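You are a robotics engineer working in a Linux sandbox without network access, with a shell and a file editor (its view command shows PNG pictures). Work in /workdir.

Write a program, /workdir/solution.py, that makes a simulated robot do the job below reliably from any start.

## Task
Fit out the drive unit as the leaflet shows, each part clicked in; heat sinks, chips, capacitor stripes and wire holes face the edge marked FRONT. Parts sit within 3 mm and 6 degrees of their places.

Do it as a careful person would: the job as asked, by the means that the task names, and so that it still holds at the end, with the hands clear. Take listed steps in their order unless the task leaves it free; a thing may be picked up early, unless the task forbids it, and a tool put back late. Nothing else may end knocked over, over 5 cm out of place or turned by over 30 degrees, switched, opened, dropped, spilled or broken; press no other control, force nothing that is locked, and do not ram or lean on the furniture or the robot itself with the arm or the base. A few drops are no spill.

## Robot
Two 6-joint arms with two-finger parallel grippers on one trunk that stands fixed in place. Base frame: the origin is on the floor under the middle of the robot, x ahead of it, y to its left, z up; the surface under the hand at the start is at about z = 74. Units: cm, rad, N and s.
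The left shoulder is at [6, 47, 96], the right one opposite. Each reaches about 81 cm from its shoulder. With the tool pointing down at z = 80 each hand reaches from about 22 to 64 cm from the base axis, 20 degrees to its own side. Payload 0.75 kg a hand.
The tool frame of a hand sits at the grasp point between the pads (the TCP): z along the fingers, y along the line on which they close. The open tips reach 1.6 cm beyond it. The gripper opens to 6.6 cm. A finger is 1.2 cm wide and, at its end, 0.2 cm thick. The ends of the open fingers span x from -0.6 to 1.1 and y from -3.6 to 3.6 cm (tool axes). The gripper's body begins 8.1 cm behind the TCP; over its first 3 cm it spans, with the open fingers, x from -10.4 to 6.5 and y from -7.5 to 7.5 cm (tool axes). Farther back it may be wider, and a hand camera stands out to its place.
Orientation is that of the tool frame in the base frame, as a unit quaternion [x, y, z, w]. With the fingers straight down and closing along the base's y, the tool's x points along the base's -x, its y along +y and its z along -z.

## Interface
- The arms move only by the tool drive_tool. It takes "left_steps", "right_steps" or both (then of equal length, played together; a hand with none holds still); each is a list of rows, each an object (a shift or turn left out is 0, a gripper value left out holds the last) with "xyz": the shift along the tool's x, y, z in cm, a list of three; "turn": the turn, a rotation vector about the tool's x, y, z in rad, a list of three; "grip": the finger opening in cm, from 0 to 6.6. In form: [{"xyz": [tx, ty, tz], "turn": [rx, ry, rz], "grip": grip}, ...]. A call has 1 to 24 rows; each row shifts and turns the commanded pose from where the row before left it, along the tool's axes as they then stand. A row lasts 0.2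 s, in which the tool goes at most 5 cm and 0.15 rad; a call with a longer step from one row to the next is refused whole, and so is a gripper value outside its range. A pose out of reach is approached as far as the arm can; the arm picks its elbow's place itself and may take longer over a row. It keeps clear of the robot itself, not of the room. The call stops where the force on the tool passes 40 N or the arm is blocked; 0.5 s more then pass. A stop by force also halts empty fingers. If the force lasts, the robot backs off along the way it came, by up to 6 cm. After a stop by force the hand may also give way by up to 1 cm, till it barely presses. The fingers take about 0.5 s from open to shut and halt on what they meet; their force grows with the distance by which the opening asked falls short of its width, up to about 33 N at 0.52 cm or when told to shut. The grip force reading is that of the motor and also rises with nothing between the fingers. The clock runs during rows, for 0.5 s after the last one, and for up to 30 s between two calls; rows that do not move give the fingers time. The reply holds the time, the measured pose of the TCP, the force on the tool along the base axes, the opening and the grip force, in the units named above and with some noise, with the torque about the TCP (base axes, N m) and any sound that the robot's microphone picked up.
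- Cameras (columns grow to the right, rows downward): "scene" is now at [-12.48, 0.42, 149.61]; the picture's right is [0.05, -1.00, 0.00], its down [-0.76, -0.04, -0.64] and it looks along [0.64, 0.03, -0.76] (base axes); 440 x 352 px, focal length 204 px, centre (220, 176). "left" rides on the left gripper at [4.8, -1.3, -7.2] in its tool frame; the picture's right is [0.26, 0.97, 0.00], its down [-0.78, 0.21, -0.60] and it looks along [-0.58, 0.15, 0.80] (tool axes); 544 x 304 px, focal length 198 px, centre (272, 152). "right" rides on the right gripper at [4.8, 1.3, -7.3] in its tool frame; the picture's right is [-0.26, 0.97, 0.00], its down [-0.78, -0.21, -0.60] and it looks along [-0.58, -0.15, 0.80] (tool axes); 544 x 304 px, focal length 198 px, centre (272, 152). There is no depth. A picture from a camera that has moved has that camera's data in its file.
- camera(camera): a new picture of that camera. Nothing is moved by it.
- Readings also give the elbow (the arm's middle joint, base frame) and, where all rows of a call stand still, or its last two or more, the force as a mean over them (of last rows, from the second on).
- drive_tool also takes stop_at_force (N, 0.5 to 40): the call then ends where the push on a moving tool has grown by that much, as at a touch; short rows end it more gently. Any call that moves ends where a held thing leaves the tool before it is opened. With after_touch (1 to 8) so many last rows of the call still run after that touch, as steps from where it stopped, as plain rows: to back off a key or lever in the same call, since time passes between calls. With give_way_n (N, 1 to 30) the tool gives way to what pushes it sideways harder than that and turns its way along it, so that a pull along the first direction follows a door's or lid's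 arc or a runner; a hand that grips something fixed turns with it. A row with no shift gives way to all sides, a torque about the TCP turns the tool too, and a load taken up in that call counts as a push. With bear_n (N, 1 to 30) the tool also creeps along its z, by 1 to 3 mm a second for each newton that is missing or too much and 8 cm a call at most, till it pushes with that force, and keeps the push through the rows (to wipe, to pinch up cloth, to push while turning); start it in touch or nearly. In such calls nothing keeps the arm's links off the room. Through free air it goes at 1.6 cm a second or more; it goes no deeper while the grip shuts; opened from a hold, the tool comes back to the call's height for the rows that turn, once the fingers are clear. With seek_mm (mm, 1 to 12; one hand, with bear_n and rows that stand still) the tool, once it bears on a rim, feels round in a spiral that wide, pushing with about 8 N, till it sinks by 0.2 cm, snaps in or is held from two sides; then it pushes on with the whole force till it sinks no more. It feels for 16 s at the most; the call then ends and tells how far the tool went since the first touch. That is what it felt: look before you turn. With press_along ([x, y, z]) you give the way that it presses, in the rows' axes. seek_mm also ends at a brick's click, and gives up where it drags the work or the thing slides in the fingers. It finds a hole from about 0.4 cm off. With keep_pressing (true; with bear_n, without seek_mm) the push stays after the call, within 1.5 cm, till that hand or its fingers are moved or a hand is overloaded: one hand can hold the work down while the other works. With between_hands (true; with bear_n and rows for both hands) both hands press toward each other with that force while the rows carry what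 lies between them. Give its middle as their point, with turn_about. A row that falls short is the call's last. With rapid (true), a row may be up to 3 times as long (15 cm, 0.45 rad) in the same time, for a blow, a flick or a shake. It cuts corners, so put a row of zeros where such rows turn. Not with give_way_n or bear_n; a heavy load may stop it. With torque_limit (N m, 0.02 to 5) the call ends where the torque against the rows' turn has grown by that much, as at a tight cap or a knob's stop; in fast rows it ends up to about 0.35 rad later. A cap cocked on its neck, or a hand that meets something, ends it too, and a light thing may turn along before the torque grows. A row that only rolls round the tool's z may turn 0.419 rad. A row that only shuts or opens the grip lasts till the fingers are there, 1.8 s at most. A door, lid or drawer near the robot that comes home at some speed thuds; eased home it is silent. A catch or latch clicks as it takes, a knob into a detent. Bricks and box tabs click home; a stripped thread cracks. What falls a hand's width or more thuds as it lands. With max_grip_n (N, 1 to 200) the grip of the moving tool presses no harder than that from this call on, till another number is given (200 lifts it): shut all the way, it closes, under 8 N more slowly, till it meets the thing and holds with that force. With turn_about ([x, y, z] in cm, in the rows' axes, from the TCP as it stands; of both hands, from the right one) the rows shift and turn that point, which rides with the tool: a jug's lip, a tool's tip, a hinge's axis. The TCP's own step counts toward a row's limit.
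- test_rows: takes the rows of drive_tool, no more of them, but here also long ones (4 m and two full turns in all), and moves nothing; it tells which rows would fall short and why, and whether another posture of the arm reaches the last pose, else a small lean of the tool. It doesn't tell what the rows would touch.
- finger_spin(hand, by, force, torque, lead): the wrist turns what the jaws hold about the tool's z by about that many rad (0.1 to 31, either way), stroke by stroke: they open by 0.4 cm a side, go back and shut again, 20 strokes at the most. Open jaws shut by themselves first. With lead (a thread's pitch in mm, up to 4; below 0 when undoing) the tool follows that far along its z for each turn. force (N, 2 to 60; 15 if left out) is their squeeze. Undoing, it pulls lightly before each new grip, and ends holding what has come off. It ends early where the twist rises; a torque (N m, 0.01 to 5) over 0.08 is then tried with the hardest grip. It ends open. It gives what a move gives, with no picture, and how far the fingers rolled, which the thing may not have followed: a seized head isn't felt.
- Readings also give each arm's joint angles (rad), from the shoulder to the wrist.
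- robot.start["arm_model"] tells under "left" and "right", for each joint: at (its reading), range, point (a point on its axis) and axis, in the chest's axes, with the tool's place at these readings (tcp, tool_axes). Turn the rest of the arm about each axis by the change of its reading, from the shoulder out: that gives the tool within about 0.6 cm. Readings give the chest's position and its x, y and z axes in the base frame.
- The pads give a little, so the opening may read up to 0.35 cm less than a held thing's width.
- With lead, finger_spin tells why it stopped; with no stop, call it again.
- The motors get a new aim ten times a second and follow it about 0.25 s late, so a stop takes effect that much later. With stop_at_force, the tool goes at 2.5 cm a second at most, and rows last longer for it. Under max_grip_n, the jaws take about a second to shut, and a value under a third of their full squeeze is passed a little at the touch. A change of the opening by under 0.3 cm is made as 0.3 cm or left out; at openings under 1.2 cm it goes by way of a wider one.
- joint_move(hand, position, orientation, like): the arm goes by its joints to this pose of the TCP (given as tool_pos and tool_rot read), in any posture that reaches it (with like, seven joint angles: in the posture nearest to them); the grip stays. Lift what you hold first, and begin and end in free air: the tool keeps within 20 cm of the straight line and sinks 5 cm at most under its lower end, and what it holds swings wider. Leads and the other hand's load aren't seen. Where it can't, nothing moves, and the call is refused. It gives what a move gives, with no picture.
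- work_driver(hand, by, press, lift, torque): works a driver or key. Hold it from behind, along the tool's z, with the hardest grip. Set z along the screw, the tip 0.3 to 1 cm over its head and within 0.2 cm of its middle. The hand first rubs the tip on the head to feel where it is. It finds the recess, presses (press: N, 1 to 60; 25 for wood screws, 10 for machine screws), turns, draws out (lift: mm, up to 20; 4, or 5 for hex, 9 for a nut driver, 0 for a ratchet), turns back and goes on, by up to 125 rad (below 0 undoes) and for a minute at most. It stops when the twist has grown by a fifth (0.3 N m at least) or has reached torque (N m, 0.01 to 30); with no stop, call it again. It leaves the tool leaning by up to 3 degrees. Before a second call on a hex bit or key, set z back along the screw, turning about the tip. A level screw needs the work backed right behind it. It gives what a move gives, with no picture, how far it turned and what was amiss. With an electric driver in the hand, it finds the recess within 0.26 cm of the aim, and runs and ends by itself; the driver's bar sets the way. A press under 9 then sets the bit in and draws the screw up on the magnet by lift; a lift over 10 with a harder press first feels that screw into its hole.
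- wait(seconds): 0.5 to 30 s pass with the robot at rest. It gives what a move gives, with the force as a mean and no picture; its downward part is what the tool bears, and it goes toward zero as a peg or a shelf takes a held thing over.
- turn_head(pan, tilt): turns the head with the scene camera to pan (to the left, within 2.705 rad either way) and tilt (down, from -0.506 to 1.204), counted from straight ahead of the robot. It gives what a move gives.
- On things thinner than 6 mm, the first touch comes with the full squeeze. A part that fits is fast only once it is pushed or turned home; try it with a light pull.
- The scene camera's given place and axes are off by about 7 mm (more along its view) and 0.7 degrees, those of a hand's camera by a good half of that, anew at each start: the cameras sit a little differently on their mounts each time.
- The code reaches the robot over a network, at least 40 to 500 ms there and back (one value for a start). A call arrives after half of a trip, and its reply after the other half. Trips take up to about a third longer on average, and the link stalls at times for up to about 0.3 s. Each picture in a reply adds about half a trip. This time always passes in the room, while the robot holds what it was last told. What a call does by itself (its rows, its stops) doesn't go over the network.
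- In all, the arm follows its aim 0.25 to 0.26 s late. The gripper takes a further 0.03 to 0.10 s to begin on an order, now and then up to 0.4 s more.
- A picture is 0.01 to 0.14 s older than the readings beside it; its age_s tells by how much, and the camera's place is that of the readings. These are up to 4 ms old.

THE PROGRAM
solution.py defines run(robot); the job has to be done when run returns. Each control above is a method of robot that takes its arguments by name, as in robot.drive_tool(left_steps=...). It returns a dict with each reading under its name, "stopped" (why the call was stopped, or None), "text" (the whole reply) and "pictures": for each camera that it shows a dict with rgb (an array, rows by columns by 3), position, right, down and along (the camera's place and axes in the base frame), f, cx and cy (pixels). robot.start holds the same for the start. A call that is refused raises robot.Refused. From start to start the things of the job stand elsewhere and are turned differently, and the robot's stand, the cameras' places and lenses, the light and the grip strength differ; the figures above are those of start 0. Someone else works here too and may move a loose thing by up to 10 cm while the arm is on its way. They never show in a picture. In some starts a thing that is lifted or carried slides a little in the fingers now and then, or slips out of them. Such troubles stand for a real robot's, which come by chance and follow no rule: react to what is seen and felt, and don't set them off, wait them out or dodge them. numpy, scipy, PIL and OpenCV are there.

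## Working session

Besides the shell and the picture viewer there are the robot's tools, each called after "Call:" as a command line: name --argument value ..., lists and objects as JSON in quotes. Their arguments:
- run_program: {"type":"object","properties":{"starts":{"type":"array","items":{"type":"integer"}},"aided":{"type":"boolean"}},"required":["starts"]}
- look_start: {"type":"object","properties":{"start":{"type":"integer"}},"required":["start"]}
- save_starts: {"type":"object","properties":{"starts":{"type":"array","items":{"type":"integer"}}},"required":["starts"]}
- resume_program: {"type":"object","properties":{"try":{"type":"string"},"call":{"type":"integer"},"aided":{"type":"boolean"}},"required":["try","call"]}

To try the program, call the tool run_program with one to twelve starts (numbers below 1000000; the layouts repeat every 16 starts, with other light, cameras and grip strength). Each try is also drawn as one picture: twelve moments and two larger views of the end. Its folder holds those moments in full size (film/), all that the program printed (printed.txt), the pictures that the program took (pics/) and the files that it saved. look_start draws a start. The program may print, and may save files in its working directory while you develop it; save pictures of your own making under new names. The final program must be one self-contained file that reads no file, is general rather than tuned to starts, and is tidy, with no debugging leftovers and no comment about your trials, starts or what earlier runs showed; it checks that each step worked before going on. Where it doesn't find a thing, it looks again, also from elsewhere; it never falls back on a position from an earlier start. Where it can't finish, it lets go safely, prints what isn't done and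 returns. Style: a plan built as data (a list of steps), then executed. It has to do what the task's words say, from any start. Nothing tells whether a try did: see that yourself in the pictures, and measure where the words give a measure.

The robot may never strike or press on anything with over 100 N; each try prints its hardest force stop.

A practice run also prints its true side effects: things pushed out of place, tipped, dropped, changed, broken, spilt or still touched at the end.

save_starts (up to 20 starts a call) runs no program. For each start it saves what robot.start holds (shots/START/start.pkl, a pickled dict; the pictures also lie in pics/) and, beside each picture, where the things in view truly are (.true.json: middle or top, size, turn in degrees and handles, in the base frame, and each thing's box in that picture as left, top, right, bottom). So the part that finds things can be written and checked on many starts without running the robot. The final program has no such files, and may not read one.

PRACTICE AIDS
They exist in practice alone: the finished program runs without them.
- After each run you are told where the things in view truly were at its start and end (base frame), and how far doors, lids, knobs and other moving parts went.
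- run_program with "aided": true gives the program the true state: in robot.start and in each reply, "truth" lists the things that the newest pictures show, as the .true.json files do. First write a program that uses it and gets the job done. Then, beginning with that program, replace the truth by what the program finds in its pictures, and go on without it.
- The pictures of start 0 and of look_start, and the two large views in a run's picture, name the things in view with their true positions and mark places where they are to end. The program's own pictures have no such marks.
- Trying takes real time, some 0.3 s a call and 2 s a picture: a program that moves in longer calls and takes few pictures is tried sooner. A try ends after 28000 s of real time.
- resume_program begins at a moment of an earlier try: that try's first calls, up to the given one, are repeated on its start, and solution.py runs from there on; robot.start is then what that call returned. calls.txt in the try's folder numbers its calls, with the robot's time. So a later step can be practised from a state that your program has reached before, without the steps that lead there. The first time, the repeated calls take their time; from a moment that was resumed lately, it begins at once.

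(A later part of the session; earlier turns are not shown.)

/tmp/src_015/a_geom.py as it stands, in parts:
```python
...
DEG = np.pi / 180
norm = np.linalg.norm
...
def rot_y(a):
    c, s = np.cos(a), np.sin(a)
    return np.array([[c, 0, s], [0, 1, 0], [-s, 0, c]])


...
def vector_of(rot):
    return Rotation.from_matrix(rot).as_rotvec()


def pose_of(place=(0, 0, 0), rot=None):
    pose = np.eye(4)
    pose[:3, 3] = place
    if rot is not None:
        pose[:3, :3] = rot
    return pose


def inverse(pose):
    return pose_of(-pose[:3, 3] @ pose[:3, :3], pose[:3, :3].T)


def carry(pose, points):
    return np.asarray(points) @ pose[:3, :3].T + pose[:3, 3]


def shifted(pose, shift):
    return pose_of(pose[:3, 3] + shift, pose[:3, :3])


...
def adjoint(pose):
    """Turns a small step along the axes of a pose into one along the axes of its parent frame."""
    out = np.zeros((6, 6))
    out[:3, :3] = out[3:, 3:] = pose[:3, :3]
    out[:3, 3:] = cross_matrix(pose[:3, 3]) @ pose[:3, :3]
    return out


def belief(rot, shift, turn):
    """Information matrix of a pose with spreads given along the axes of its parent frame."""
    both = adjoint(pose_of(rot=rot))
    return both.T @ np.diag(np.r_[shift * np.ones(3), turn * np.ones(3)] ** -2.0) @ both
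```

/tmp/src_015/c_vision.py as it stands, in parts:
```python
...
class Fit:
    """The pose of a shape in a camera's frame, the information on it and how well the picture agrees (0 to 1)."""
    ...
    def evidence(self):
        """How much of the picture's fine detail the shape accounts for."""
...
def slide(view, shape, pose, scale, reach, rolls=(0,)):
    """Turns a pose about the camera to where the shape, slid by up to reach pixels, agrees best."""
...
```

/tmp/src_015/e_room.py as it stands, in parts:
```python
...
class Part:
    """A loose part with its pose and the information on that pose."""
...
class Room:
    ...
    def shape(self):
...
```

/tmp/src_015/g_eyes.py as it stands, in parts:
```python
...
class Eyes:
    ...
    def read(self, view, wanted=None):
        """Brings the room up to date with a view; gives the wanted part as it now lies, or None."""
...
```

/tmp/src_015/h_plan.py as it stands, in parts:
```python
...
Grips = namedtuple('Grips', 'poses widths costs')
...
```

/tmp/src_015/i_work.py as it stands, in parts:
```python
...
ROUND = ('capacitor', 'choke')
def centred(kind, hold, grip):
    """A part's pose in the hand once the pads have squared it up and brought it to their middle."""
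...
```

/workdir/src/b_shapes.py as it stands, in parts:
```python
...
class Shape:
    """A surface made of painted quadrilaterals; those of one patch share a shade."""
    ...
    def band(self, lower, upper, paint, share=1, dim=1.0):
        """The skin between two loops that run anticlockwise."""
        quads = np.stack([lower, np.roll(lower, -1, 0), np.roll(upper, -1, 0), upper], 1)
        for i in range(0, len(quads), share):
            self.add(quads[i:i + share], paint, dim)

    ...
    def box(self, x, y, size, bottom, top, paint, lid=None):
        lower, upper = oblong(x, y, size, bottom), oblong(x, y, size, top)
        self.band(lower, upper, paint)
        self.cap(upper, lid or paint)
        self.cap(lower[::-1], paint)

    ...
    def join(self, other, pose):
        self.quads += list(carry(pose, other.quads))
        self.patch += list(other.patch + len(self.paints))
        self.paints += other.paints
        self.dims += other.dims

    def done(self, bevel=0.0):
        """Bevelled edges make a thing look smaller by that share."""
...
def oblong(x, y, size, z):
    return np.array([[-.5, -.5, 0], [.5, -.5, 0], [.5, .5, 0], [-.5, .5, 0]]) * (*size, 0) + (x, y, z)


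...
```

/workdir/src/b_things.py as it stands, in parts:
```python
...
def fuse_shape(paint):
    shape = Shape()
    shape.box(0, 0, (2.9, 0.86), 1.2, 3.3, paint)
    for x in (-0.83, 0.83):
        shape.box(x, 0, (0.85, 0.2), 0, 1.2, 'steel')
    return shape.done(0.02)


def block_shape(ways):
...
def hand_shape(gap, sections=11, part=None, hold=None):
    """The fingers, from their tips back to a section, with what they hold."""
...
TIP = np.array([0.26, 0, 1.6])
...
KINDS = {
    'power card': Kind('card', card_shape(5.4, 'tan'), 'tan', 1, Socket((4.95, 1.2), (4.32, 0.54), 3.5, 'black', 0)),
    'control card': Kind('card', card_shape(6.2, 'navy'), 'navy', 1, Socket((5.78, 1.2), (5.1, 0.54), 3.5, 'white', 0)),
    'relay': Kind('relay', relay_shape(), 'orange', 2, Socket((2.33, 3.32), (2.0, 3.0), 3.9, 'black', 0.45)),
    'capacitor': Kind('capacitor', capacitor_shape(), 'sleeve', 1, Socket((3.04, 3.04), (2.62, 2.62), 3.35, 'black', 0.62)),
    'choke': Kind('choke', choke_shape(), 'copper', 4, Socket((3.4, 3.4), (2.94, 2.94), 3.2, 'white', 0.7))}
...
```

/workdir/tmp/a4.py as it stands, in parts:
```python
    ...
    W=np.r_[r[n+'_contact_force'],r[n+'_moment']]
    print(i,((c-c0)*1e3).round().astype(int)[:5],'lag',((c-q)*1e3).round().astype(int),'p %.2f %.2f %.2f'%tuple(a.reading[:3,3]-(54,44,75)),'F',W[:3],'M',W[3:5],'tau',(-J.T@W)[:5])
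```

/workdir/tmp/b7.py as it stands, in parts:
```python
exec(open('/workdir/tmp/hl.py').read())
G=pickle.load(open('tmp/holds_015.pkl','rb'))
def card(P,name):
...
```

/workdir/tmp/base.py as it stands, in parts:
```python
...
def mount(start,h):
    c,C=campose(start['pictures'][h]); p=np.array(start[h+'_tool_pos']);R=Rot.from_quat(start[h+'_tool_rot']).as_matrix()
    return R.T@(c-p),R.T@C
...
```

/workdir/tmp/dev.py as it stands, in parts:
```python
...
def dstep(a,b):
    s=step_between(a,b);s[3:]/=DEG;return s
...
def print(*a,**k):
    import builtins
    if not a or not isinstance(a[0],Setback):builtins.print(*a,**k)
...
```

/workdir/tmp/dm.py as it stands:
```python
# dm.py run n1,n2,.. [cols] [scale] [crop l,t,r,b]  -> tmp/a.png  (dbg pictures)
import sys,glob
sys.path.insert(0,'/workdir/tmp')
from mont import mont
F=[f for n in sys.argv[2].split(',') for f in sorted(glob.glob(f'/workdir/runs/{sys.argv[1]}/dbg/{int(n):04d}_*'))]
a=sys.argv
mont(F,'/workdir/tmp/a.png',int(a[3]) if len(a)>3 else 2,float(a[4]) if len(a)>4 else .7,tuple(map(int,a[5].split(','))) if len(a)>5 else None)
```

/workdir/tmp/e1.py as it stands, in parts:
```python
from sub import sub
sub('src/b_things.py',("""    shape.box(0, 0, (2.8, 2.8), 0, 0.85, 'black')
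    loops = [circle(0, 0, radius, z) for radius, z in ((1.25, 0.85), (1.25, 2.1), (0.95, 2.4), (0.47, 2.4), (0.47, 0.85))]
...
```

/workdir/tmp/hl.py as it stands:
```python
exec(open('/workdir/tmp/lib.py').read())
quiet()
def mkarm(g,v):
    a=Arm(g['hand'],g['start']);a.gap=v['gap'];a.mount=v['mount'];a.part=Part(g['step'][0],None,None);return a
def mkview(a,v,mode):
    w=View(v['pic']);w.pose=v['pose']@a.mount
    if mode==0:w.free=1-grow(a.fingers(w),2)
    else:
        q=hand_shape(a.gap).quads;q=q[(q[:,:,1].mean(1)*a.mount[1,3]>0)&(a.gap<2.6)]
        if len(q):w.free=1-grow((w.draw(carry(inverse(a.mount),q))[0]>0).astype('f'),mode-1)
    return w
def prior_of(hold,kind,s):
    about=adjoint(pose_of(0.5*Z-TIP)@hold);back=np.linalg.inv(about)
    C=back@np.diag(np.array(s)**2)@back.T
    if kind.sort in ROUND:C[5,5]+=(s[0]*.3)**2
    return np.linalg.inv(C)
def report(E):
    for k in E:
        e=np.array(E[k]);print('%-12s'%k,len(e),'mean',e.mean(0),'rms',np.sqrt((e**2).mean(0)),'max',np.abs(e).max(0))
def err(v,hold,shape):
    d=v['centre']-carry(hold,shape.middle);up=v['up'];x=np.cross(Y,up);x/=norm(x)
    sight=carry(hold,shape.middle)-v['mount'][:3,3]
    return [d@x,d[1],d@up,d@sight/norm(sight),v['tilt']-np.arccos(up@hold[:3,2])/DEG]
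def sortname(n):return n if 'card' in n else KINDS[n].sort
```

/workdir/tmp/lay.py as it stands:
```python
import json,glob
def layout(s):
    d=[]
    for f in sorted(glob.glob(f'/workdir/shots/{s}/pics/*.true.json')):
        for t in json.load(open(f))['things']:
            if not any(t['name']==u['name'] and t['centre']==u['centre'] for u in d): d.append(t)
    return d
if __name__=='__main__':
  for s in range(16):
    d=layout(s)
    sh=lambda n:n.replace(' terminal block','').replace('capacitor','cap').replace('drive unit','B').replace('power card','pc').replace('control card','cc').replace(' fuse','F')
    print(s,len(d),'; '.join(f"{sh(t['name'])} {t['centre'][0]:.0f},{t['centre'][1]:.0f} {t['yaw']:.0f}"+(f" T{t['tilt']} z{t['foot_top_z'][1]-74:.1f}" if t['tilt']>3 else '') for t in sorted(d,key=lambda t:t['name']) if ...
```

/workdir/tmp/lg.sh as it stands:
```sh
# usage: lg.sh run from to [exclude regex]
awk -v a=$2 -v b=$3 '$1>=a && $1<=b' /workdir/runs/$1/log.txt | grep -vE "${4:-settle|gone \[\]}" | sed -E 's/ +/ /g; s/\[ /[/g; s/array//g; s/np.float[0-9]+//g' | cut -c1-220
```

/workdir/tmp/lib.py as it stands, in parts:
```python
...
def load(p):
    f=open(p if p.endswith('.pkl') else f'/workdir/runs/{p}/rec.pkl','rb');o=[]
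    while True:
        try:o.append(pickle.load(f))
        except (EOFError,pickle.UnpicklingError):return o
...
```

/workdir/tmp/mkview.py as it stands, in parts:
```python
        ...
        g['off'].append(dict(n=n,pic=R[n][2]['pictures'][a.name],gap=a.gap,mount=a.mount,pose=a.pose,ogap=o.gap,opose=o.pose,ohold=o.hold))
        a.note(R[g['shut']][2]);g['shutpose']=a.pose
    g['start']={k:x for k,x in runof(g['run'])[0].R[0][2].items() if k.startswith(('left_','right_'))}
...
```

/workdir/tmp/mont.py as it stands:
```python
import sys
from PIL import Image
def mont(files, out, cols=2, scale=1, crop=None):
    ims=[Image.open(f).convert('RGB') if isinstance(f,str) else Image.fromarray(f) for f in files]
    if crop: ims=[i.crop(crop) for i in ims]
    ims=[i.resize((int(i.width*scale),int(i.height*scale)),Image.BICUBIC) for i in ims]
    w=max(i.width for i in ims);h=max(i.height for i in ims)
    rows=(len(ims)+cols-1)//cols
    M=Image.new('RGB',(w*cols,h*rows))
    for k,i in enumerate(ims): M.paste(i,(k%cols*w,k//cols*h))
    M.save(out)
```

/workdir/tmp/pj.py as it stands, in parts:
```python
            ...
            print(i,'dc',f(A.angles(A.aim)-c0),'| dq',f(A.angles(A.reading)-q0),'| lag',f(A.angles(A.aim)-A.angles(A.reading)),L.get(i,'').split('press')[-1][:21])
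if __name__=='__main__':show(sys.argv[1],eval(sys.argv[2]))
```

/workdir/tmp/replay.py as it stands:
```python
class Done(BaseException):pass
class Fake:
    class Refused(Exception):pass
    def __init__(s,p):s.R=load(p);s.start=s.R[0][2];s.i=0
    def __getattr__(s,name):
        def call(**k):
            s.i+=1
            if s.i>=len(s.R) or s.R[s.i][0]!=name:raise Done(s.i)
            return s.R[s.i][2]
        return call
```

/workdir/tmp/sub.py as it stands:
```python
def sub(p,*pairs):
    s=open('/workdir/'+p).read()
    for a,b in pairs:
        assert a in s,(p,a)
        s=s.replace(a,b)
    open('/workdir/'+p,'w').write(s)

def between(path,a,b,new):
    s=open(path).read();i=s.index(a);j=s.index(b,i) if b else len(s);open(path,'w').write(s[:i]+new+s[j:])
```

```bash
cd /workdir && PYTHONPATH=tmp python3 - <<'E'
from sub import *
sub('src/b_things.py',("""        shape.box(x, 0, (0.85, 0.2), 0, 1.2, 'steel')
""","""        shape.box(x, 0, (0.85, 0.2), 0, 1.2, 'steel')
    for x in (-0.26, 0.26):
        shape.band(oblong(x, 0, (0.42, 0.62), 3.31), oblong(x, 0, (0.18, 0.42), 3.31), 'hole' if paint == 'yellow' else 'white', 4)
"""))
E
cat > tmp/b8.py <<'E'
exec(open('/workdir/tmp/hl.py').read())
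G=pickle.load(open('tmp/holds_015.pkl','rb'))
E={}
for g in G:
    if len(g['off'])<2:continue
    name=g['step'][0];ref=g['views'][0]['after'].copy();sh=KINDS[name].shape
    t=[v for v in g['views'][:3] if 'centre' in v and not v['pressed']]
    if not t:continue
    ref[:3,3]+=t[0]['centre']-carry(ref,sh.middle)
    out=[]
    for mode in itertools.product((0,1),(.015,.03,.06)):
        part=Part(name,None,None)
        o=g['off'][0];pose=o['opose']@o['ohold'];ms=[]
        for o,sp in zip(g['off'],(.6,.3)):
            a=mkarm(g,o);w=mkview(a,o,0);exp=inverse(w.pose)@pose
            c=Shape();c.join(hand_shape(o['ogap'],3,part,o['ohold']),inverse(o['ohold']));c.done()
            sight=carry(inverse(exp),(0,0,0))-sh.middle;sight/=norm(sight)
            prior=belief(np.eye(3),sp,.015*sp);prior[:3,:3]+=np.outer(sight,sight)/mode[1]**2
            ab=adjoint(pose_of(-sh.middle));prior=ab.T@prior@ab
            s=c if mode[0] else part.shape
            f=max((Fit(w,s,st,(2,2,2,1,1,1),prior,exp) for st in (exp,slide(w,c,exp,2,50*sp)[1],slide(w,part.shape,exp,2,50*sp)[1])),key=Fit.evidence)
            pose=w.pose@f.pose;ms.append(f.match)
        h=inverse(g['shutpose'])@pose;p=carry(inverse(ref),TIP-.5*Z);d=carry(h,p)-(TIP-.5*Z);sw=vector_of(h[:3,:3]@ref[:3,:3].T)[1]/DEG
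        out.append('%5.2f %5.2f %4.1f'%(d[0],d[2],sw));E.setdefault(str((mode,'fuse' in name)),[]).append([d[0],d[1],d[2],sw,min(ms)])
    if 'control' in name:print(g['run'][9:],g['shut'],name[:7],' | '.join(out))
report(E)
E
python3 tmp/b8.py
```

```text
10 198 control  0.09 -0.07 -3.7 |  0.09 -0.07 -3.7 |  0.09 -0.06 -3.7 | -0.05 -0.06 -1.4 | -0.06 -0.05 -1.5 | -0.08  0.02 -1.5
10 321 control  0.11 -0.02 -2.5 |  0.12 -0.02 -2.5 |  0.11 -0.02 -2.6 |  0.06 -0.02 -0.3 |  0.07 -0.03 -0.3 |  0.07 -0.03 -0.3
11 289 control -0.02  0.18  1.8 | -0.03  0.18  1.7 | -0.03  0.19  1.6 | -0.48  0.06  0.6 | -0.44  0.13  1.4 | -0.56  0.27  0.6
4 213 control  0.05  0.10 -1.2 |  0.05  0.10 -1.3 |  0.05  0.09 -1.3 |  0.03  0.12 -0.5 |  0.02  0.14 -0.6 | -0.00  0.19 -0.6
8 249 control  0.08  0.16  1.0 |  0.08  0.16  1.0 |  0.09  0.14  0.9 |  0.19  0.21  1.3 |  0.18  0.23  1.2 |  0.16  0.29  1.3
((0, 0.015), True) 15 mean [-0.05 -0.03  0.13 -1.34  0.68] rms [0.14 0.07 0.2  2.3  0.69] max [0.32 0.13 0.37 6.53 0.78]
((0, 0.03), True) 15 mean [-0.04 -0.03  0.12 -1.34  0.69] rms [0.13 0.07 0.19 2.3  0.69] max [0.31 0.13 0.35 6.52 0.78]
((0, 0.06), True) 15 mean [-0.03 -0.02  0.09 -1.33  0.69] rms [0.13 0.06 0.15 2.3  0.69] max [0.28 0.13 0.27 6.55 0.78]
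((1, 0.015), True) 15 mean [-0.   -0.05  0.12 -1.42  0.63] rms [0.11 0.11 0.19 2.11 0.64] max [0.25 0.32 0.35 5.16 0.79]
((1, 0.03), True) 15 mean [ 0.02 -0.04  0.06 -1.4   0.64] rms [0.11 0.1  0.15 2.11 0.65] max [0.22 0.28 0.28 5.27 0.8 ]
((1, 0.06), True) 15 mean [ 0.09 -0.03 -0.15 -1.12  0.67] rms [0.15 0.12 0.22 1.98 0.68] max [0.25 0.4  0.55 5.23 0.82]
((0, 0.015), False) 8 mean [ 0.06  0.05  0.04 -0.64  0.71] rms [0.08 0.13 0.1  1.83 0.72] max [0.11 0.22 0.18 3.68 0.8 ]
((0, 0.03), False) 8 mean [ 0.06  0.05  0.05 -0.57  0.71] rms [0.08 0.13 0.1  1.79 0.72] max [0.12 0.22 0.18 3.69 0.8 ]
((0, 0.06), False) 8 mean [ 0.06  0.04  0.05 -0.55  0.71] rms [0.08 0.13 0.1  1.78 0.72] max [0.13 0.22 0.19 3.69 0.8 ]
((1, 0.015), False) 8 mean [-0.01  0.04  0.03 -0.23  0.75] rms [0.19 0.14 0.1  0.86 0.75] max [0.48 0.22 0.21 1.42 0.78]
((1, 0.03), False) 8 mean [-0.01  0.04  0.05 -0.07  0.74] rms [0.17 0.13 0.11 0.89 0.74] max [0.44 0.22 0.23 1.45 0.78]
((1, 0.06), False) 8 mean [-0.03  0.04  0.09 -0.12  0.75] rms [0.21 0.13 0.16 0.79 0.75] max [0.56 0.21 0.29 1.5  0.78]
```

```bash
cd /workdir && cat tmp/mkhold.py tmp/ds.py tmp/b7.py | head -120
```

```text
# builds tmp/holds_RUN.pkl : per grasp the views with truth relative to the board
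exec(open('/workdir/tmp/lib.py').read());exec(open('/workdir/tmp/ds.py').read())
quiet();out=[]
for d in sorted(glob.glob(f'runs/{sys.argv[1]}_start*')):
    run=d[5:];R=runof(run)[0].R
    T=[r[2]['truth'] for r in R if r[0]=='camera' and 'truth' in r[2]]
    b=[t for t in T[0] if t['name']=='drive unit'][0]
    B=pose_of((*b['centre'][:2],74),rot_z(b['yaw']*DEG))
    # refine the board from seated parts
    P=[];Q=[]
    for st in PLAN[4:]:
        w=carry(B@seat_of(st),KINDS[st.part].shape.middle)
        c=[t['centre'] for L in T[-30:] for t in L if tname(t['name'])==st.part and norm(t['centre']-w)<.5]
        if c:P.append((st.x,st.y));Q.append(c[-1][:2])
    P=np.array(P);Q=np.array(Q);p=P-P.mean(0);q=Q-Q.mean(0);a=np.arctan2((p[:,0]*q[:,1]-p[:,1]*q[:,0]).sum(),(p*q).sum())
    B=pose_of((*(Q.mean(0)-rot_z(a)[:2,:2]@P.mean(0)),74),rot_z(a))
    print(run,len(P),np.std(carry(B,np.c_[P,0*P[:,0]])[:,:2]-Q))
    for g in grasps(run):
        g['views']=[];g['step']=tuple(g['step']);st=Step(*g['step']);pressed=False
        for i,e in enumerate(g['ev']):
            if e[0]=='press':pressed=True;g['views'][-1]['click']=e[2];continue
            F=restore(run,e[1]);arm=F.arm;hold0=arm.hold;v=F.check_hold(arm,(1.5 if g['offers'] else 1) if not i else .4)
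            rec=dict(n=e[1],before=hold0,after=arm.hold,pressed=pressed);pressed=False
            here=carry(arm.pose@arm.hold,arm.part.shape.middle)
            t=[t for t in REC.truth if tname(t['name'])==st.part and norm(t['centre']-here)<3]
            if t and norm((here-carry(F.room.board,(st.x,st.y,0)))[:2])<2:
                bp=F.eyes.sight_board(v)
                if bp is not None:
                    H=inverse(arm.pose)@bp@inverse(B)   # true base -> tool
                    rec.update(centre=carry(H,t[0]['centre']),up=H[:3,2],tilt=t[0]['tilt'],heading=H[:3,:3]@rot_z(t[0]['yaw']*DEG))
            g['views'].append(rec)
        out.append(g)
pickle.dump(out,open(f'tmp/holds_{sys.argv[1]}.pkl','wb'))
# grasp sequences from logs
import re
def grasps(run):
    G=[];cur={};offers=[];step=None
    R=runof(run)[0].R
    for l in open(f'/workdir/runs/{run}/log.txt'):
        w=l.split();n=int(w[0]) if w and w[0].isdigit() else None
        if n is None:continue
        if w[2]=='STEP':step=eval(l[l.index('Step('):l.index(')')+1])
        elif w[2]=='offered':offers.append(n)
        elif w[2] in('move','plan'):offers=[]
        elif w[2]=='shut':
            h='left' if 'left_steps' in R[n][1] else 'right'
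            cur[h]=dict(run=run,step=step,hand=h,shut=n,offers=offers,ev=[]);G.append(cur[h]);offers=[]
        elif w[2]=='hold':last=cur[R[n][1]['camera']];last['ev'].append(['hold',n])
        elif w[2]=='SLID':last['ev'][-1].append('SLID')
        elif w[2]=='SEEN':last['ev'].append(['press',n,' True ' in l])
    return [g for g in G if g['ev']]
exec(open('/workdir/tmp/hl.py').read())
G=pickle.load(open('tmp/holds_015.pkl','rb'))
def card(P,name):
    s=Shape();paint=KINDS[name].paint
    s.box(0,0,(P['L'],P['t']),P['sh'],P['H'],paint);s.box(0,0,(P['tl'],P['t']),P['z0'],P['sh'],paint)
    if paint=='tan':
        s.box(0,-.12-P['sb']/2,(P['sl'],P['sb']),P['s0'],P['s1'],'fin','white')
        for x in np.linspace(-1,1,9)*(P['sl']-P['ft'])/2:s.box(x,-.12-(P['sb']+P['sd'])/2,(P['ft'],P['sd']-P['sb']),P['s0'],P['s1'],'fin','white')
    else:
        for k in 'ab':s.box(P[k+'x'],-.12-P['cd']/2,(P[k+'l'],P['cd']),P[k+'0'],P[k+'1'],'black')
    return s.done()
def fuse(P,name):
    s=Shape();s.box(0,0,(P['W'],P['D']),P['b'],P['H'],KINDS[name].paint)
    for x in(-1,1):s.box(x*P['px'],0,(P['pw'],P['pt']),0,P['b'],'steel')
    return s.done()
M={'power card':(card,dict(L=5.4,t=.24,sh=1,H=5.2,tl=4,z0=0,sb=.25,sl=4.2,s0=1.9,s1=5.,ft=.16,sd=1.)),
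'control card':(card,dict(L=6.2,t=.24,sh=1,H=5.2,tl=4.8,z0=0,ax=-1.25,al=2.05,a0=2.25,a1=4.3,bx=1.5,bl=1.9,b0=3.3,b1=4.3,cd=.28)),
'fuse':(fuse,dict(W=2.9,D=.86,b=1.2,H=3.3,px=.83,pw=.85,pt=.2))}
exec(open('/workdir/tmp/ds.py').read())
if not os.path.exists('tmp/picks.pkl'):
    K=[]
    for d in sorted(glob.glob('runs/015_*')):
        run=d[5:];L=open(d+'/log.txt').read().split('\n');S=runof(run)[1]
        for l in L:
            m=re.match(r"(\d+) \d+ +wanted \('([^']*)'",l)
            if m and ('card' in l or 'fuse' in l):
                n=int(m[1]);F=restore(run,n);v=F.eyes.view(F.arm)
                p=min((p for p in F.room.parts if p.name==m[2]),key=lambda p:norm(v.pixels(carry(inverse(v.pose),p.middle))-(272,110)))
                p=F.eyes.read(v,p)
                if p and p.match>.75:K.append((p.name,{k:x for k,x in v.__dict__.items() if k in('rgb','f','cx','cy','height','width','free')},inverse(v.pose)@shifted(p.pose,-p.sunk*Z),p.sunk,v.pose))
    pickle.dump(K,open('tmp/picks.pkl','wb'))
K=pickle.load(open('tmp/picks.pkl','rb'))
for sort,(make,P) in M.items():
    items=[]
    for g in G:
        n=g['step'][0]
        if sortname(n)!=sort:continue
        for i,v in enumerate(g['views']):
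            if any(x['pressed'] for x in g['views'][:i+1]) or 'centre' in v and norm(err(v,v['after'],KINDS[n].shape)[:3])>.55:continue
            a=mkarm(g,v);items.append([n,mkview(a,v,2),inverse(a.mount)@v['after'],prior_of(v['after'],a.part.kind,(.3,.1,.3,.01,.015,.01)),v])
    for n,d,p,sunk,vp in K:
        if sortname(n)==sort:
            w=View.__new__(View);w.__dict__.update(d);w.pose=vp;items.append([n,w,p,belief(np.eye(3),.5,.015),(vp,sunk)])
    for it in items:it.append(it[2])
    keys=[k for k in P if k!='z0'];n=len(keys)
    for rep in range(4):
        H=np.zeros((n,n));Gr=np.zeros(n);E=[];U=[]
        for it in items:
            name,v,T,prior,x,T0=it;S=[make(P,name)]+[make({**P,k:P[k]+.04},name) for k in keys]
            f=Fit(v,S[0],T,(1,1),prior,T0);T=it[2]=f.pose
            if f.match<.5:continue
            sk=Sketch(v,S[0],T,1,v.window(carry(T,S[0].corners),1));vv,uu,pts,sl=sk.slopes(T)
            img=lambda s:detail(sk.paint(sk.shares(s,T)[0]))[vv,uu]
            i0=img(S[0]);J=np.concatenate([-sl,np.stack([(img(s)-i0)/.04 for s in S[1:]],-1)],-1)
            r=detail(sk.seen)-sk.model;w=np.repeat(.05/(25+cv2.blur((r*r).sum(2),(5,5))[vv,uu]),3)
            J=J.reshape(-1,n+6).astype(float);A=(J*w[:,None]).T@J;b=(J*w[:,None]).T@r[vv,uu].ravel()
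            A[:6,:6]+=prior;mid=KINDS[name].shape.middle;sight=carry(T,mid);u=sight/norm(sight)@T[:3,:3];j=np.r_[u,np.cross(mid,u)];e=None
            if isinstance(x,tuple):e=(x[1]-carry(x[0]@T,mid)[2]+carry(x[0]@T0,mid)[2])/(x[0][2,:3]@sight/norm(sight));U.append(e);s=.3
            elif 'centre' in x:e=err(x,x['mount']@T,KINDS[name].shape)[3]+.03;E.append(e);s=.12
            if e is not None:A[:6,:6]+=np.outer(j,j)/s**2;b[:6]+=j*e/s**2
            Kk=A[6:,:6]@np.linalg.inv(A[:6,:6]);H+=A[6:,6:]-Kk@A[:6,6:];Gr+=b[6:]-Kk@b[:6]
        print(sort,len(E),np.round([np.mean(E),np.std(E)],2),len(U),np.round([np.median(U),np.std(U)],2),P)
        for k,x in zip(keys,np.linalg.solve(H+np.eye(n)/.2**2,Gr)*1.3):P[k]=round(float(P[k]+np.clip(x,-.15,.15)),3)
```

```bash
cd /workdir && cat > tmp/c1.py <<'E'
exec(open('/workdir/tmp/hl.py').read())
G=pickle.load(open('tmp/holds_015.pkl','rb'))
PAD=TIP-.5*Z
def fit_hold(arm, view, spread, slides=((0, 0, 0),)):
    part, pads = arm.part, inverse(arm.mount) @ pose_of(PAD)
    lie = pose_of(-PAD) @ centred(part.kind, arm.hold, arm.pinch)
    rolls, back = part.kind.sort in ROUND, adjoint(inverse(lie))
    doubt = back @ np.diag((0.1 * spread, 0.04, 0.1 * spread, 0.01, (0.07 if rolls else 0.03) * spread, 0.01)) ** 2 @ back.T
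    doubt[5, 5] += rolls * (0.03 * spread) ** 2
    fit = partial(Fit, view, part.shape, prior=np.linalg.inv(doubt), expected=pads @ lie)
    starts = [pads @ pose_of((x, 0, z), rot_y(swivel)) @ lie for x, z, swivel in slides]
    return fit(max((fit(start, (2, 2)) for start in starts), key=Fit.evidence).pose, (2, 1, 1))
if __name__=='__main__':
  E={}
  for g in G:
    hold=g['views'][0]['before'];pinch=Grips(inverse(hold),0,0)
    for i,v in enumerate(g['views']):
        a=mkarm(g,v);a.hold=hold;a.pinch=pinch;w=mkview(a,v,0);sh=a.part.shape
        firm=fit_hold(a,w,.4 if i else 1)
        d=-v['pose'][2,:3]
        slid=fit_hold(a,w,4,[(d[0]*k,d[2]*k,0) for k in (0,.35,.7,1.05)])
        sus=slid.evidence()>1.1*max(firm.evidence(),0)+50
        ef,es=(np.array(err(v,a.mount@f.pose,sh)) if 'centre' in v else np.zeros(5) for f in (firm,slid))
        dist=np.abs(carry(firm.pose,sh.corners)-carry(slid.pose,sh.corners)).max()
        if sus or norm(ef[:2])>.3:print(g['run'][9:],v['n'],g['step'][0][:7],i,'P' if v['pressed'] else ' ','H' if g['off'] else ' ','SUS' if sus else '   ','%.2f %.2f'%(firm.match,slid.match),round(firm.evidence()),round(slid.evidence()),'d %.2f'%dist,ef[[0,1,2,4]],es[[0,1,2,4]])
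        hold=a.mount@(slid if sus and norm(es[:3])<=norm(ef[:3]) else firm).pose
        if 'centre' in v:
            e=err(v,hold,sh)
            if norm(e[:3])>.5:hold=shifted(hold,v['centre']-carry(hold,sh.middle))
            else:E.setdefault(sortname(g['step'][0]),[]).append(e)
  report(E)
E
time python3 tmp/c1.py
```

```text
10 738 yellow  1     SUS 0.60 0.66 302 436 d 0.51 [0. 0. 0. 0.] [0. 0. 0. 0.]
11 107 power c 1     SUS 0.38 0.84 617 3738 d 1.01 [-0.08  0.19 -0.97 -1.87] [-0.05  0.17  0.19 -0.58]
11 192 control 1     SUS 0.65 0.61 1165 1431 d 1.02 [ 0.13  0.18 -0.03 -2.04] [ 0.39  0.28 -0.86 -2.69]
11 269 control 7 P   SUS 0.90 0.94 1362 1689 d 0.35 [0. 0. 0. 0.] [0. 0. 0. 0.]
11 296 control 1   H SUS 0.58 0.61 483 625 d 0.73 [-1.09  0.1   1.14 -2.1 ] [-0.75  0.11  1.25 -3.38]
11 298 control 2   H SUS 0.79 0.84 1956 2276 d 0.42 [ 0.13 -0.02 -0.07  0.6 ] [ 0.19  0.04 -0.4  -0.56]
11 341 control 6   H SUS 0.72 0.85 1903 2316 d 0.30 [ 0.08 -0.02 -0.03 -0.46] [ 0.17  0.02 -0.33 -1.15]
11 383 relay 2     SUS 0.49 0.69 391 592 d 0.40 [ 0.26  0.13 -0.2  -0.01] [ 0.04 -0.01  0.02 -0.72]
11 727 red fus 1   H SUS 0.47 0.63 244 336 d 0.65 [ 0.17 -0.12 -0.45  0.12] [-0.03 -0.04  0.12 -1.58]
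4 220 control 1   H     0.55 0.57 1654 1621 d 0.23 [ 0.33 -0.01  0.2   0.48] [ 0.24 -0.03  0.09 -0.58]
4 260 relay 1     SUS 0.63 0.78 511 705 d 0.40 [-0.06  0.04  0.1  -0.49] [ 0.13  0.1  -0.2  -1.18]
4 488 blue fu 1     SUS 0.72 0.79 1208 1456 d 0.07 [0. 0. 0. 0.] [0. 0. 0. 0.]
4 510 blue fu 0   H SUS 0.56 0.83 299 572 d 0.67 [0. 0. 0. 0.] [0. 0. 0. 0.]
4 540 blue fu 3 P H SUS 0.22 0.67 11 275 d 0.68 [0.08 0.12 0.57 6.52] [-0.1   0.06  0.1   2.26]
4 610 blue fu 8 P H SUS 0.42 0.90 74 566 d 0.50 [0. 0. 0. 0.] [0. 0. 0. 0.]
7 455 blue fu 0   H SUS 0.63 0.81 432 619 d 0.83 [0. 0. 0. 0.] [0. 0. 0. 0.]
7 485 blue fu 3 P H SUS 0.41 0.58 210 332 d 0.83 [-0.1  -0.13  0.47 -7.64] [ 0.18 -0.18 -0.1  -1.85]
7 548 blue fu 8 P H SUS 0.31 0.84 -50 588 d 0.71 [0. 0. 0. 0.] [0. 0. 0. 0.]
7 635 red fus 0   H SUS 0.67 0.86 801 1005 d 0.28 [0. 0. 0. 0.] [0. 0. 0. 0.]
7 700 yellow  0   H SUS 0.55 0.77 375 666 d 0.70 [0. 0. 0. 0.] [0. 0. 0. 0.]
8 208 power c 3 P   SUS 0.65 0.69 1025 1220 d 0.30 [-0.22 -0.04 -0.    3.37] [-0.11 -0.05  0.08 -0.61]
8 535 choke 2     SUS 0.61 0.67 1671 2333 d 0.06 [-0.04 -0.04  0.06  0.57] [-0.05 -0.03  0.09  0.86]
8 605 blue fu 1     SUS 0.70 0.75 1237 1429 d 0.21 [0. 0. 0. 0.] [0. 0. 0. 0.]
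8 637 blue fu 0   H SUS 0.63 0.74 378 477 d 0.13 [0. 0. 0. 0.] [0. 0. 0. 0.]
power card   36 mean [ 0.02 -0.01  0.04 -0.03  0.11] rms [0.1  0.08 0.1  0.12 0.92] max [0.21 0.23 0.23 0.22 2.7 ]
control card 27 mean [ 0.11  0.01  0.07 -0.04  0.3 ] rms [0.16 0.08 0.21 0.24 1.49] max [0.33 0.18 0.38 0.35 3.41]
relay        36 mean [ 0.02  0.02  0.03 -0.01 -0.01] rms [0.09 0.06 0.08 0.08 0.71] max [0.23 0.14 0.18 0.2  2.08]
capacitor    24 mean [-0.06  0.01  0.04 -0.08  0.17] rms [0.09 0.05 0.07 0.1  0.53] max [0.21 0.1  0.18 0.19 0.9 ]
choke        22 mean [-0.03  0.01  0.04 -0.06  0.14] rms [0.06 0.06 0.08 0.09 0.7 ] max [0.16 0.13 0.2  0.2  1.78]
fuse         43 mean [ 0.02 -0.01 -0.01  0.01 -0.01] rms [0.08 0.07 0.13 0.14 1.62] max [0.2  0.18 0.28 0.29 3.67]
block        18 mean [ 0.01  0.02 -0.04  0.04  0.51] rms [0.05 0.04 0.1  0.1  0.9 ] max [0.14 0.11 0.21 0.24 2.28]
real	0m46.790s
user	0m45.527s
sys	0m0.583s
```

```bash
cd /workdir && cat > tmp/c2.py <<'E'
__name__='x';exec(open('/workdir/tmp/c1.py').read())
rng=np.random.default_rng(int(sys.argv[1]));E={}
SL=list(itertools.product(np.linspace(-1,1,5),np.linspace(-1,1.4,5),(-.2,0,.2)))
for g in G[int(sys.argv[1])::4]:
    v=g['views'][0];hold=v['after'];pinch=Grips(inverse(v['before']),0,0)
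    a=mkarm(g,v);a.hold=hold;a.pinch=pinch;w=mkview(a,v,0);sh=a.part.shape
    ref=fit_hold(a,w,1)
    p=rng.uniform((-.8,-.8,-.15),(.8,1.1,.15))
    a.hold=pose_of(PAD+(p[0],0,p[1]),rot_y(p[2]))@pose_of(-PAD)@hold
    t=time.process_time();firm=fit_hold(a,w,1);f=fit_hold(a,w,5,SL)
    d=dstep(pose_of(PAD),a.mount@f.pose@inverse(a.mount@ref.pose)@pose_of(PAD))
    print(g['run'][9:],v['n'],g['step'][0][:7],p,'%.2f %.2f %.2f'%(ref.match,firm.match,f.match),round(ref.evidence()),round(firm.evidence()),round(f.evidence()),d[[0,2,4]],'%.1fs'%(time.process_time()-t),'BAD' if norm(d[:3])>.3 or abs(d[4])>4 else '')
E
(python3 tmp/c2.py 0 > tmp/o1 &  python3 tmp/c2.py 1 > tmp/o2; wait); cat tmp/o1 tmp/o2 | grep -c .; cat tmp/o1 tmp/o2 | grep BAD; head -5 tmp/o1
```

```text
70
10 308 control [-0.6   0.47  0.04] 0.86 0.69 0.86 625 467 638 [-0.11  0.33  0.18] 0.7s BAD
1 109 power c [ 0.02  1.01 -0.11] 0.82 0.75 0.68 1911 1401 1376 [ -1.23   0.65 -12.32] 0.8s BAD
1 569 yellow  [-0.27  0.7  -0.06] 0.75 0.62 0.63 629 366 395 [-0.05  0.5  -5.93] 0.6s BAD
1 690 4-way t [-0.07 -0.55 -0.03] 0.68 0.69 0.66 779 773 716 [-0.17  0.16  4.32] 0.8s BAD
10 814 3-way t [ 0.03 -0.58  0.04] 0.65 0.59 0.78 743 628 1311 [ 0.62 -1.87 15.49] 0.8s BAD
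11 67 power c [0.44 0.36 0.13] 0.85 0.52 0.74 3306 1154 2901 [-0.6   0.09 -1.28] 1.1s BAD
11 281 control [-0.74  0.2  -0.01] 0.50 0.63 0.70 509 970 1206 [-0.21  0.36 -0.61] 0.9s BAD
8 253 control [ 0.31 -0.46 -0.03] 0.78 0.79 0.80 1236 1292 1276 [ 0.15 -0.43 -2.53] 0.9s BAD
1 73 power c [ 0.22 -0.29 -0.14] 0.92 0.59 0.91 3033 1569 3027 [ 0.01 -0.02  0.2 ] 0.9s 
1 223 relay [-0.77  0.75  0.12] 0.87 0.81 0.87 647 450 647 [-0.    0.    0.04] 0.6s 
1 351 capacit [0.17 0.59 0.01] 0.80 0.80 0.80 1721 1561 1714 [ 0.   -0.    0.01] 0.8s 
1 468 blue fu [ 0.7   0.75 -0.15] 0.57 0.39 0.58 670 -468 667 [ 0.03 -0.04  0.36] 0.8s 
1 557 yellow  [ 0.57 -0.74  0.07] 0.82 0.75 0.81 1127 848 1095 [ 0.03 -0.04  0.37] 0.8s 
```

```bash
cd /workdir && PYTHONPATH=tmp python3 - <<'E'
from sub import *
sub('tmp/c1.py',("    return fit(max((fit(start, (2, 2)) for start in starts), key=Fit.evidence).pose, (2, 1, 1))","""    rough = sorted((fit(start, (2, 2)) for start in starts), key=Fit.evidence)[-1 - len(starts) // 25:]
    return max((fit(each.pose, (2, 2, 1, 1)) for each in rough), key=Fit.evidence)"""))
sub('tmp/c2.py',("np.linspace(-1,1,5),np.linspace(-1,1.4,5),(-.2,0,.2)","np.linspace(-1.05,1.05,7),np.linspace(-1.5,1.5,6),np.linspace(-.26,.26,5)"))
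E
(python3 tmp/c2.py 0 > tmp/o1 &  python3 tmp/c2.py 1 > tmp/o2; wait); cat tmp/o1 tmp/o2 | grep BAD; head -2 tmp/o1; sh tmp/lg.sh 015_start10 795 850 press; python3 tmp/dm.py 015_start10 814 1 1
```

```text
10 308 control [-0.6   0.47  0.04] 0.86 0.69 0.86 624 466 638 [-0.11  0.34  0.2 ] 1.6s BAD
10 814 3-way t [ 0.03 -0.58  0.04] 0.65 0.64 0.79 742 643 1330 [ 0.66 -2.24  9.67] 1.6s BAD
11 281 control [-0.74  0.2  -0.01] 0.49 0.63 0.73 493 981 1254 [-0.09  0.47 -3.87] 1.7s BAD
7 350 capacit [-0.76  0.48  0.13] 0.82 0.80 0.79 1244 1105 1110 [-0.25  0.26 -3.39] 1.6s BAD
8 253 control [ 0.31 -0.46 -0.03] 0.78 0.80 0.81 1231 1283 1308 [ 0.07 -0.31 -1.02] 2.4s BAD
1 73 power c [ 0.22 -0.29 -0.14] 0.92 0.59 0.92 3034 1571 3029 [ 0. -0.  0.] 2.9s 
1 223 relay [-0.77  0.75  0.12] 0.87 0.81 0.87 646 450 648 [-0.    0.    0.07] 2.0s 
796 1307 wanted ('3-way terminal block', 0.77, 3.4, ([0.07, -0.09, -0.15, -0.32, 0.92, -0.17]), 5)
796 1307 gone []
796 1307 make sure 3-way terminal block [1.0, 0.84, 0.84, 0.83, 0.83]
798 1313 board 0.56 0.77 [0.01 -0.02 -0.02 0.03 -0.03 -0.17]
798 1313 wanted ('3-way terminal block', 0.76, 3.5, ([0.03, -0.05, -0.27, -0.78, -0.79, -0.1 ]), 2)
798 1313 gone []
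798 1313 make sure 3-way terminal block [1.0, 0.82]
800 1316 wanted ('3-way terminal block', 0.8, 3.8, ([0.03, 0.03, -0.17, 0. , 0.01, 0.05]), 1)
800 1316 gone []
800 1316 plan 0 3.13 pick 1.12 skew 0.0 right close[0. -1. 0.] along[-0.61 0. -0.79] tip[-0.3 0. 1.4]
803 1325 wanted ('3-way terminal block', 0.74, 3.5, ([-0.17, 0.05, -0.22, 1.2 , 0.06, 0.19]), 5)
803 1325 gone []
803 1325 cost 1.12 1.22 sunk 0.2
804 1328 settle [0.07 0.14 0.06] [-0.05 -0.34 0.06]
805 1328 settle [-0.09 0.07 -0.01] [0.02 0.03 0.27]
805 1328 settle [0.67 0.07 -2.18] [0.02 0.03 0.27]
806 1330 settle [0.04 -0.07 -0.12] [0.18 -0.19 0.08]
807 1332 settle [-0.04 -0.01 -0.12] [0.29 -0.09 0.05]
808 1332 settle [0.01 0.05 0.13] [0.19 -0.2 0.09]
809 1333 settle [-0.01 -0.04 0.05] [0.15 -0.2 -0.02]
810 1335 shut 1.68 1.81 [-0. 0.07 0.03 0.24 0.2 -0.11]
814 1340 hold 1.68 firm 0.63 726 [0.08 -0.01 -0.01 0.24 -0.35 -0.12] loose 0.64 722 [0.24 -0.04 0.17 0.59 2.56 -0.6 ]
814 1340 move 0 2.1 0
816 1344 hold 1.68 firm 0.58 579 [0.01 0.01 -0.03 0.11 -0.74 0.03] loose 0.61 590 [0.02 0.02 -0.03 1.06 -1.19 -0.15]
816 1344 board 0.67 1.28 [0.04 -0.02 -0.02 0.11 -0.07 -0.18]
816 1344 settle [-0.25 0.38 -3.07] [0.11 -1.55 0.37]
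817 1347 settle [-0.13 -0.15 -0.36] [-0.49 0.38 0.26]
818 1347 hold 1.68 firm 0.55 481 [0.06 -0.01 0.01 -0.07 -0.28 -0.07] loose 0.46 500 [0.46 -0.01 0.41 0.79 5.65 0.15]
818 1347 board 0.61 2.15 [0.03 -0.01 -0.04 0.02 -0.14 -0.21]
818 1347 settle [-0.07 -0.08 -1.49] [-0.5 0.18 0.26]
819 1350 settle [-0.04 0.06 0.02] [-0.29 0.14 -0.22]
819 1350 over [0.04 0.05 1.58 0.09 0.14 -0.35]
832 1365 << ['heard: snap']
834 1366 SEEN 3-way terminal block True [0.01 -0.02 0.02 -0.02 0.16 -0.54] lean 38.72 [('true', ([0.09, -0.28, 0.1 ]), -1.0, 0)]
836 1370 STEP Step(part='5-way terminal block', x=-4.0, y=-7.2) cpu 89.68
836 1370 plan 0 0.42 pick 0.08 skew 0.0 right close[0. -1. 0.] along[0. 0. -1.] tip[0. 0. 1.3]
838 1375 board 0.68 8.58 [-0.03 0.13 0.13 0.07 -0.05 -0.04]
838 1375 wanted ('5-way terminal block', 0.73, 4.3, ([-0.08, -0.07, 0.01, -0.14, 0.81, -0.81]), 1)
838 1375 gone []
838 1375 cost 0.08 0.08 sunk 0.01
839 1378 settle [0.03 0.06 -0.43] [0.16 0.09 0.21]
839 1378 settle [0.01 0.07 -2.73] [0.16 0.09 0.21]
840 1380 settle [0.06 0.04 0.07] [-0.12 0.11 0.06]
841 1381 shut 1.68 1.81 [0.02 0.05 0.19 -0.28 -0.05 0.4 ]
844 1384 hold 1.68 firm 0.52 735 [-0.03 -0.03 -0.15 -0.24 0.3 -0.75] loose 0.55 738 [-0.03 -0.03 -0.17 -0.36 0.31 -0.83]
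844 1384 move 0 0.47 0
846 1389 hold 1.68 firm 0.37 385 [0.03 -0.01 0.03 -0.01 1.16 -0.14] loose 0.31 463 [0.37 -0.05 0.82 -0.08 -11.74 0.21]
846 1389 board 0.56 11.18 [0.02 0.02 -0.19 -0.51 0.01 0.22]
846 1389 settle [-0.15 0.43 -3.09] [-0.75 0.56 -0.32]
847 1392 settle [-0.11 -0.18 -0.19] [-0.35 0.43 -0.25]
848 1392 hold 1.68 firm 0.48 603 [-0. -0. 0.01 -0. 0.63 -0. ] loose 0.5 527 [0.04 0.03 -0.03 -0.11 -5.72 -0.61]
848 1392 board 0.64 5.09 [-0.05 0.01 0.09 -0.24 -0.04 0.02]
848 1392 settle [-0.08 -0.12 -1.07] [-0.13 1.12 -0.1 ]
849 1394 settle [0.03 0.12 0.09] [0.16 -0.39 0.05]
849 1394 over [0.12 0.01 1.51 -0.15 -0.39 0.04]
```

View /workdir/tmp/a.png

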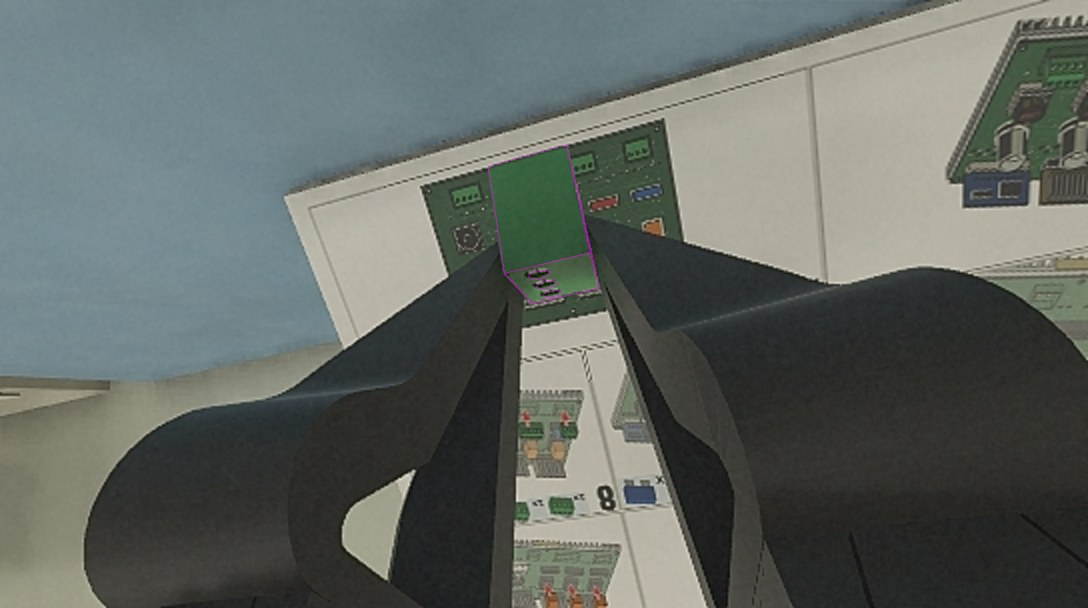

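```bash
cd /workdir && cat > tmp/c3.py <<'E'
exec(open('/workdir/tmp/lib.py').read())
A=[];B=[]
for d in sorted(glob.glob('runs/015_*')):
    R=load(d[5:]);L=[l.split() for l in open(d+'/log.txt')]
    for i,w in enumerate(L):
        if len(w)>2 and w[2]=='cost':
            j=i+1;S=[]
            while L[j][2] in('settle',):S.append(L[j]);j+=1
            if not S:continue
            ns=sorted({int(x[0]) for x in S});h='left' if 'left_steps' in R[ns[-1]][1] else 'right'
            F=np.array([R[n][2][h+'_contact_force'][2] for n in ns]);A.append(F[0]);B.append(F.max())
            if F.max()>6.5:print(d[9:],w[0],'sunk',w[-1],F.round(0),[' '.join(x[3:]).split(']')[0].split()[-1] for x in S],' '.join(L[j][2:5]))
print(np.sort(A).round(0)[::5],max(A));print(np.sort(B).round(0)[::5])
E
python3 tmp/c3.py; grep -h -o "sunk .*" runs/015*/log.txt | awk '{print $2}' | sort -n | awk '{a[NR]=$1} END{for(i=1;i<=NR;i+=6)printf a[i]" "; print a[NR]}'
```

```text
start10 654 sunk 0.22 [ 3.  4. 30.] ['-0.44', '0.13', '-2.09', '-0.25'] << ['stopped in
start10 662 sunk 0.35 [ 4.  2. 14. 16. 25. 30.] ['-0.25', '-0.27', '-2.52', '-0.3', '-0.29', '-0.28', '-0.27'] << ['stopped in
start10 752 sunk 0.11 [ 3.  8. 14.  5. 10.] ['-0.27', '-2.4', '-0.06', '-0.04', '-0.06', '-0.09'] shut 2.77 2.9
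start11 654 sunk 0.59 [ 3.  2.  4. 10. 11. 18.] ['-0.38', '-0.29', '-2.58', '-0.13', '0.05', '0.06', '0.07'] shut 2.8 2.9
start4 636 sunk 0.36 [3. 2. 2. 7. 4.] ['-1.46', '0.19', '-2.07', '-0.11', '-0.08'] shut 2.78 2.9
start7 613 sunk 0.75 [ 2.  6. 10.  9. 17.] ['-0.33', '-2.63', '-0.04', '-0.02', '-0.01', '0.02'] shut 2.79 2.9
start7 665 sunk 0.95 [ 2.  1. 12. 20. 23. 29.] ['-0.3', '-0.21', '-2.48', '-0.56', '-0.53', '-0.52', '-0.51'] << ['stopped in
start7 676 sunk 1.0 [ 2. 14. 20. 21. 22.] ['-0.42', '-2.69', '-0.33', '-0.32', '-0.32', '-0.32'] shut 2.81 2.9
start8 660 sunk 0.53 [4. 2. 2. 6. 7.] ['-0.43', '-0.32', '-2.6', '-0.07', '-0.06', '-0.06'] shut 2.81 2.9
start8 719 sunk 0.25 [4. 3. 5. 7. 7. 6.] ['-0.01', '-0.07', '-2.19', '-0.16', '-0.16', '-0.15', '-0.17'] shut 2.81 2.9
[-4.  1.  2.  2.  2.  2.  2.  2.  2.  2.  3.  3.  3.  3.  3.  3.  3.  3.  3.  3.  4.  4.  4.  5.] 4.7
[ 2.  2.  2.  3.  3.  3.  3.  3.  3.  3.  3.  3.  3.  3.  4.  4.  4.  4.  4.  4.  5.  6. 17. 30.]
-0.31 -0.2 -0.17 -0.11 -0.08 -0.05 -0.01 -0.0 0.01 0.06 0.08 0.1 0.14 0.17 0.2 0.24 0.27 0.35 0.44 0.62 1.0
```

```bash
cd /workdir && grep -n -E "wanted None|gone \['" runs/015*/log.txt | cut -c10-150; for r in 10 4; do grep -E "SETBACK" runs/015_start$r/log.txt | cut -c1-140; done
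```

```text
start10/log.txt:677:636 1024   wanted None
start10/log.txt:687:641 1036   wanted None
start10/log.txt:698:649 1056   wanted None
start10/log.txt:731:674 1109   wanted None
start4/log.txt:543:467 651   wanted None
start7/log.txt:43:39 81   gone ['capacitor']
start8/log.txt:476:439 652   wanted None
227 386 SETBACK the control card did not click in
254 419 SETBACK the control card did not click in
281 453 SETBACK the control card did not click in
286 467 SETBACK the left hand does not make out the control card
292 487 SETBACK the left hand does not make out the control card
636 1024 SETBACK the blue fuse is not where it was
641 1036 SETBACK the blue fuse is not where it was
649 1056 SETBACK the blue fuse is not where it was
658 1074 SETBACK stopped in row 1 (left hand): the force on the tool passed its limit at 52 N (the readings are from after the stop); the co
670 1097 SETBACK stopped in row 1 (left hand): the force on the tool passed its limit at 46 N (the readings are from after the stop); the co
674 1109 SETBACK the blue fuse is not where it was
464 646 SETBACK the fingers missed the choke
467 651 SETBACK the choke is not where it was
473 667 SETBACK no grip on it leads to its socket
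473 667 SETBACK no grip on it leads to its socket
473 667 SETBACK no grip on it leads to its socket
473 667 SETBACK no grip on it leads to its socket
497 727 SETBACK the left hand missed the blue fuse
538 783 SETBACK the blue fuse did not click in
545 792 SETBACK the left hand does not get to its place
573 824 SETBACK the blue fuse did not click in
607 858 SETBACK the blue fuse did not click in
614 875 SETBACK the right hand does not make out the blue fuse
```

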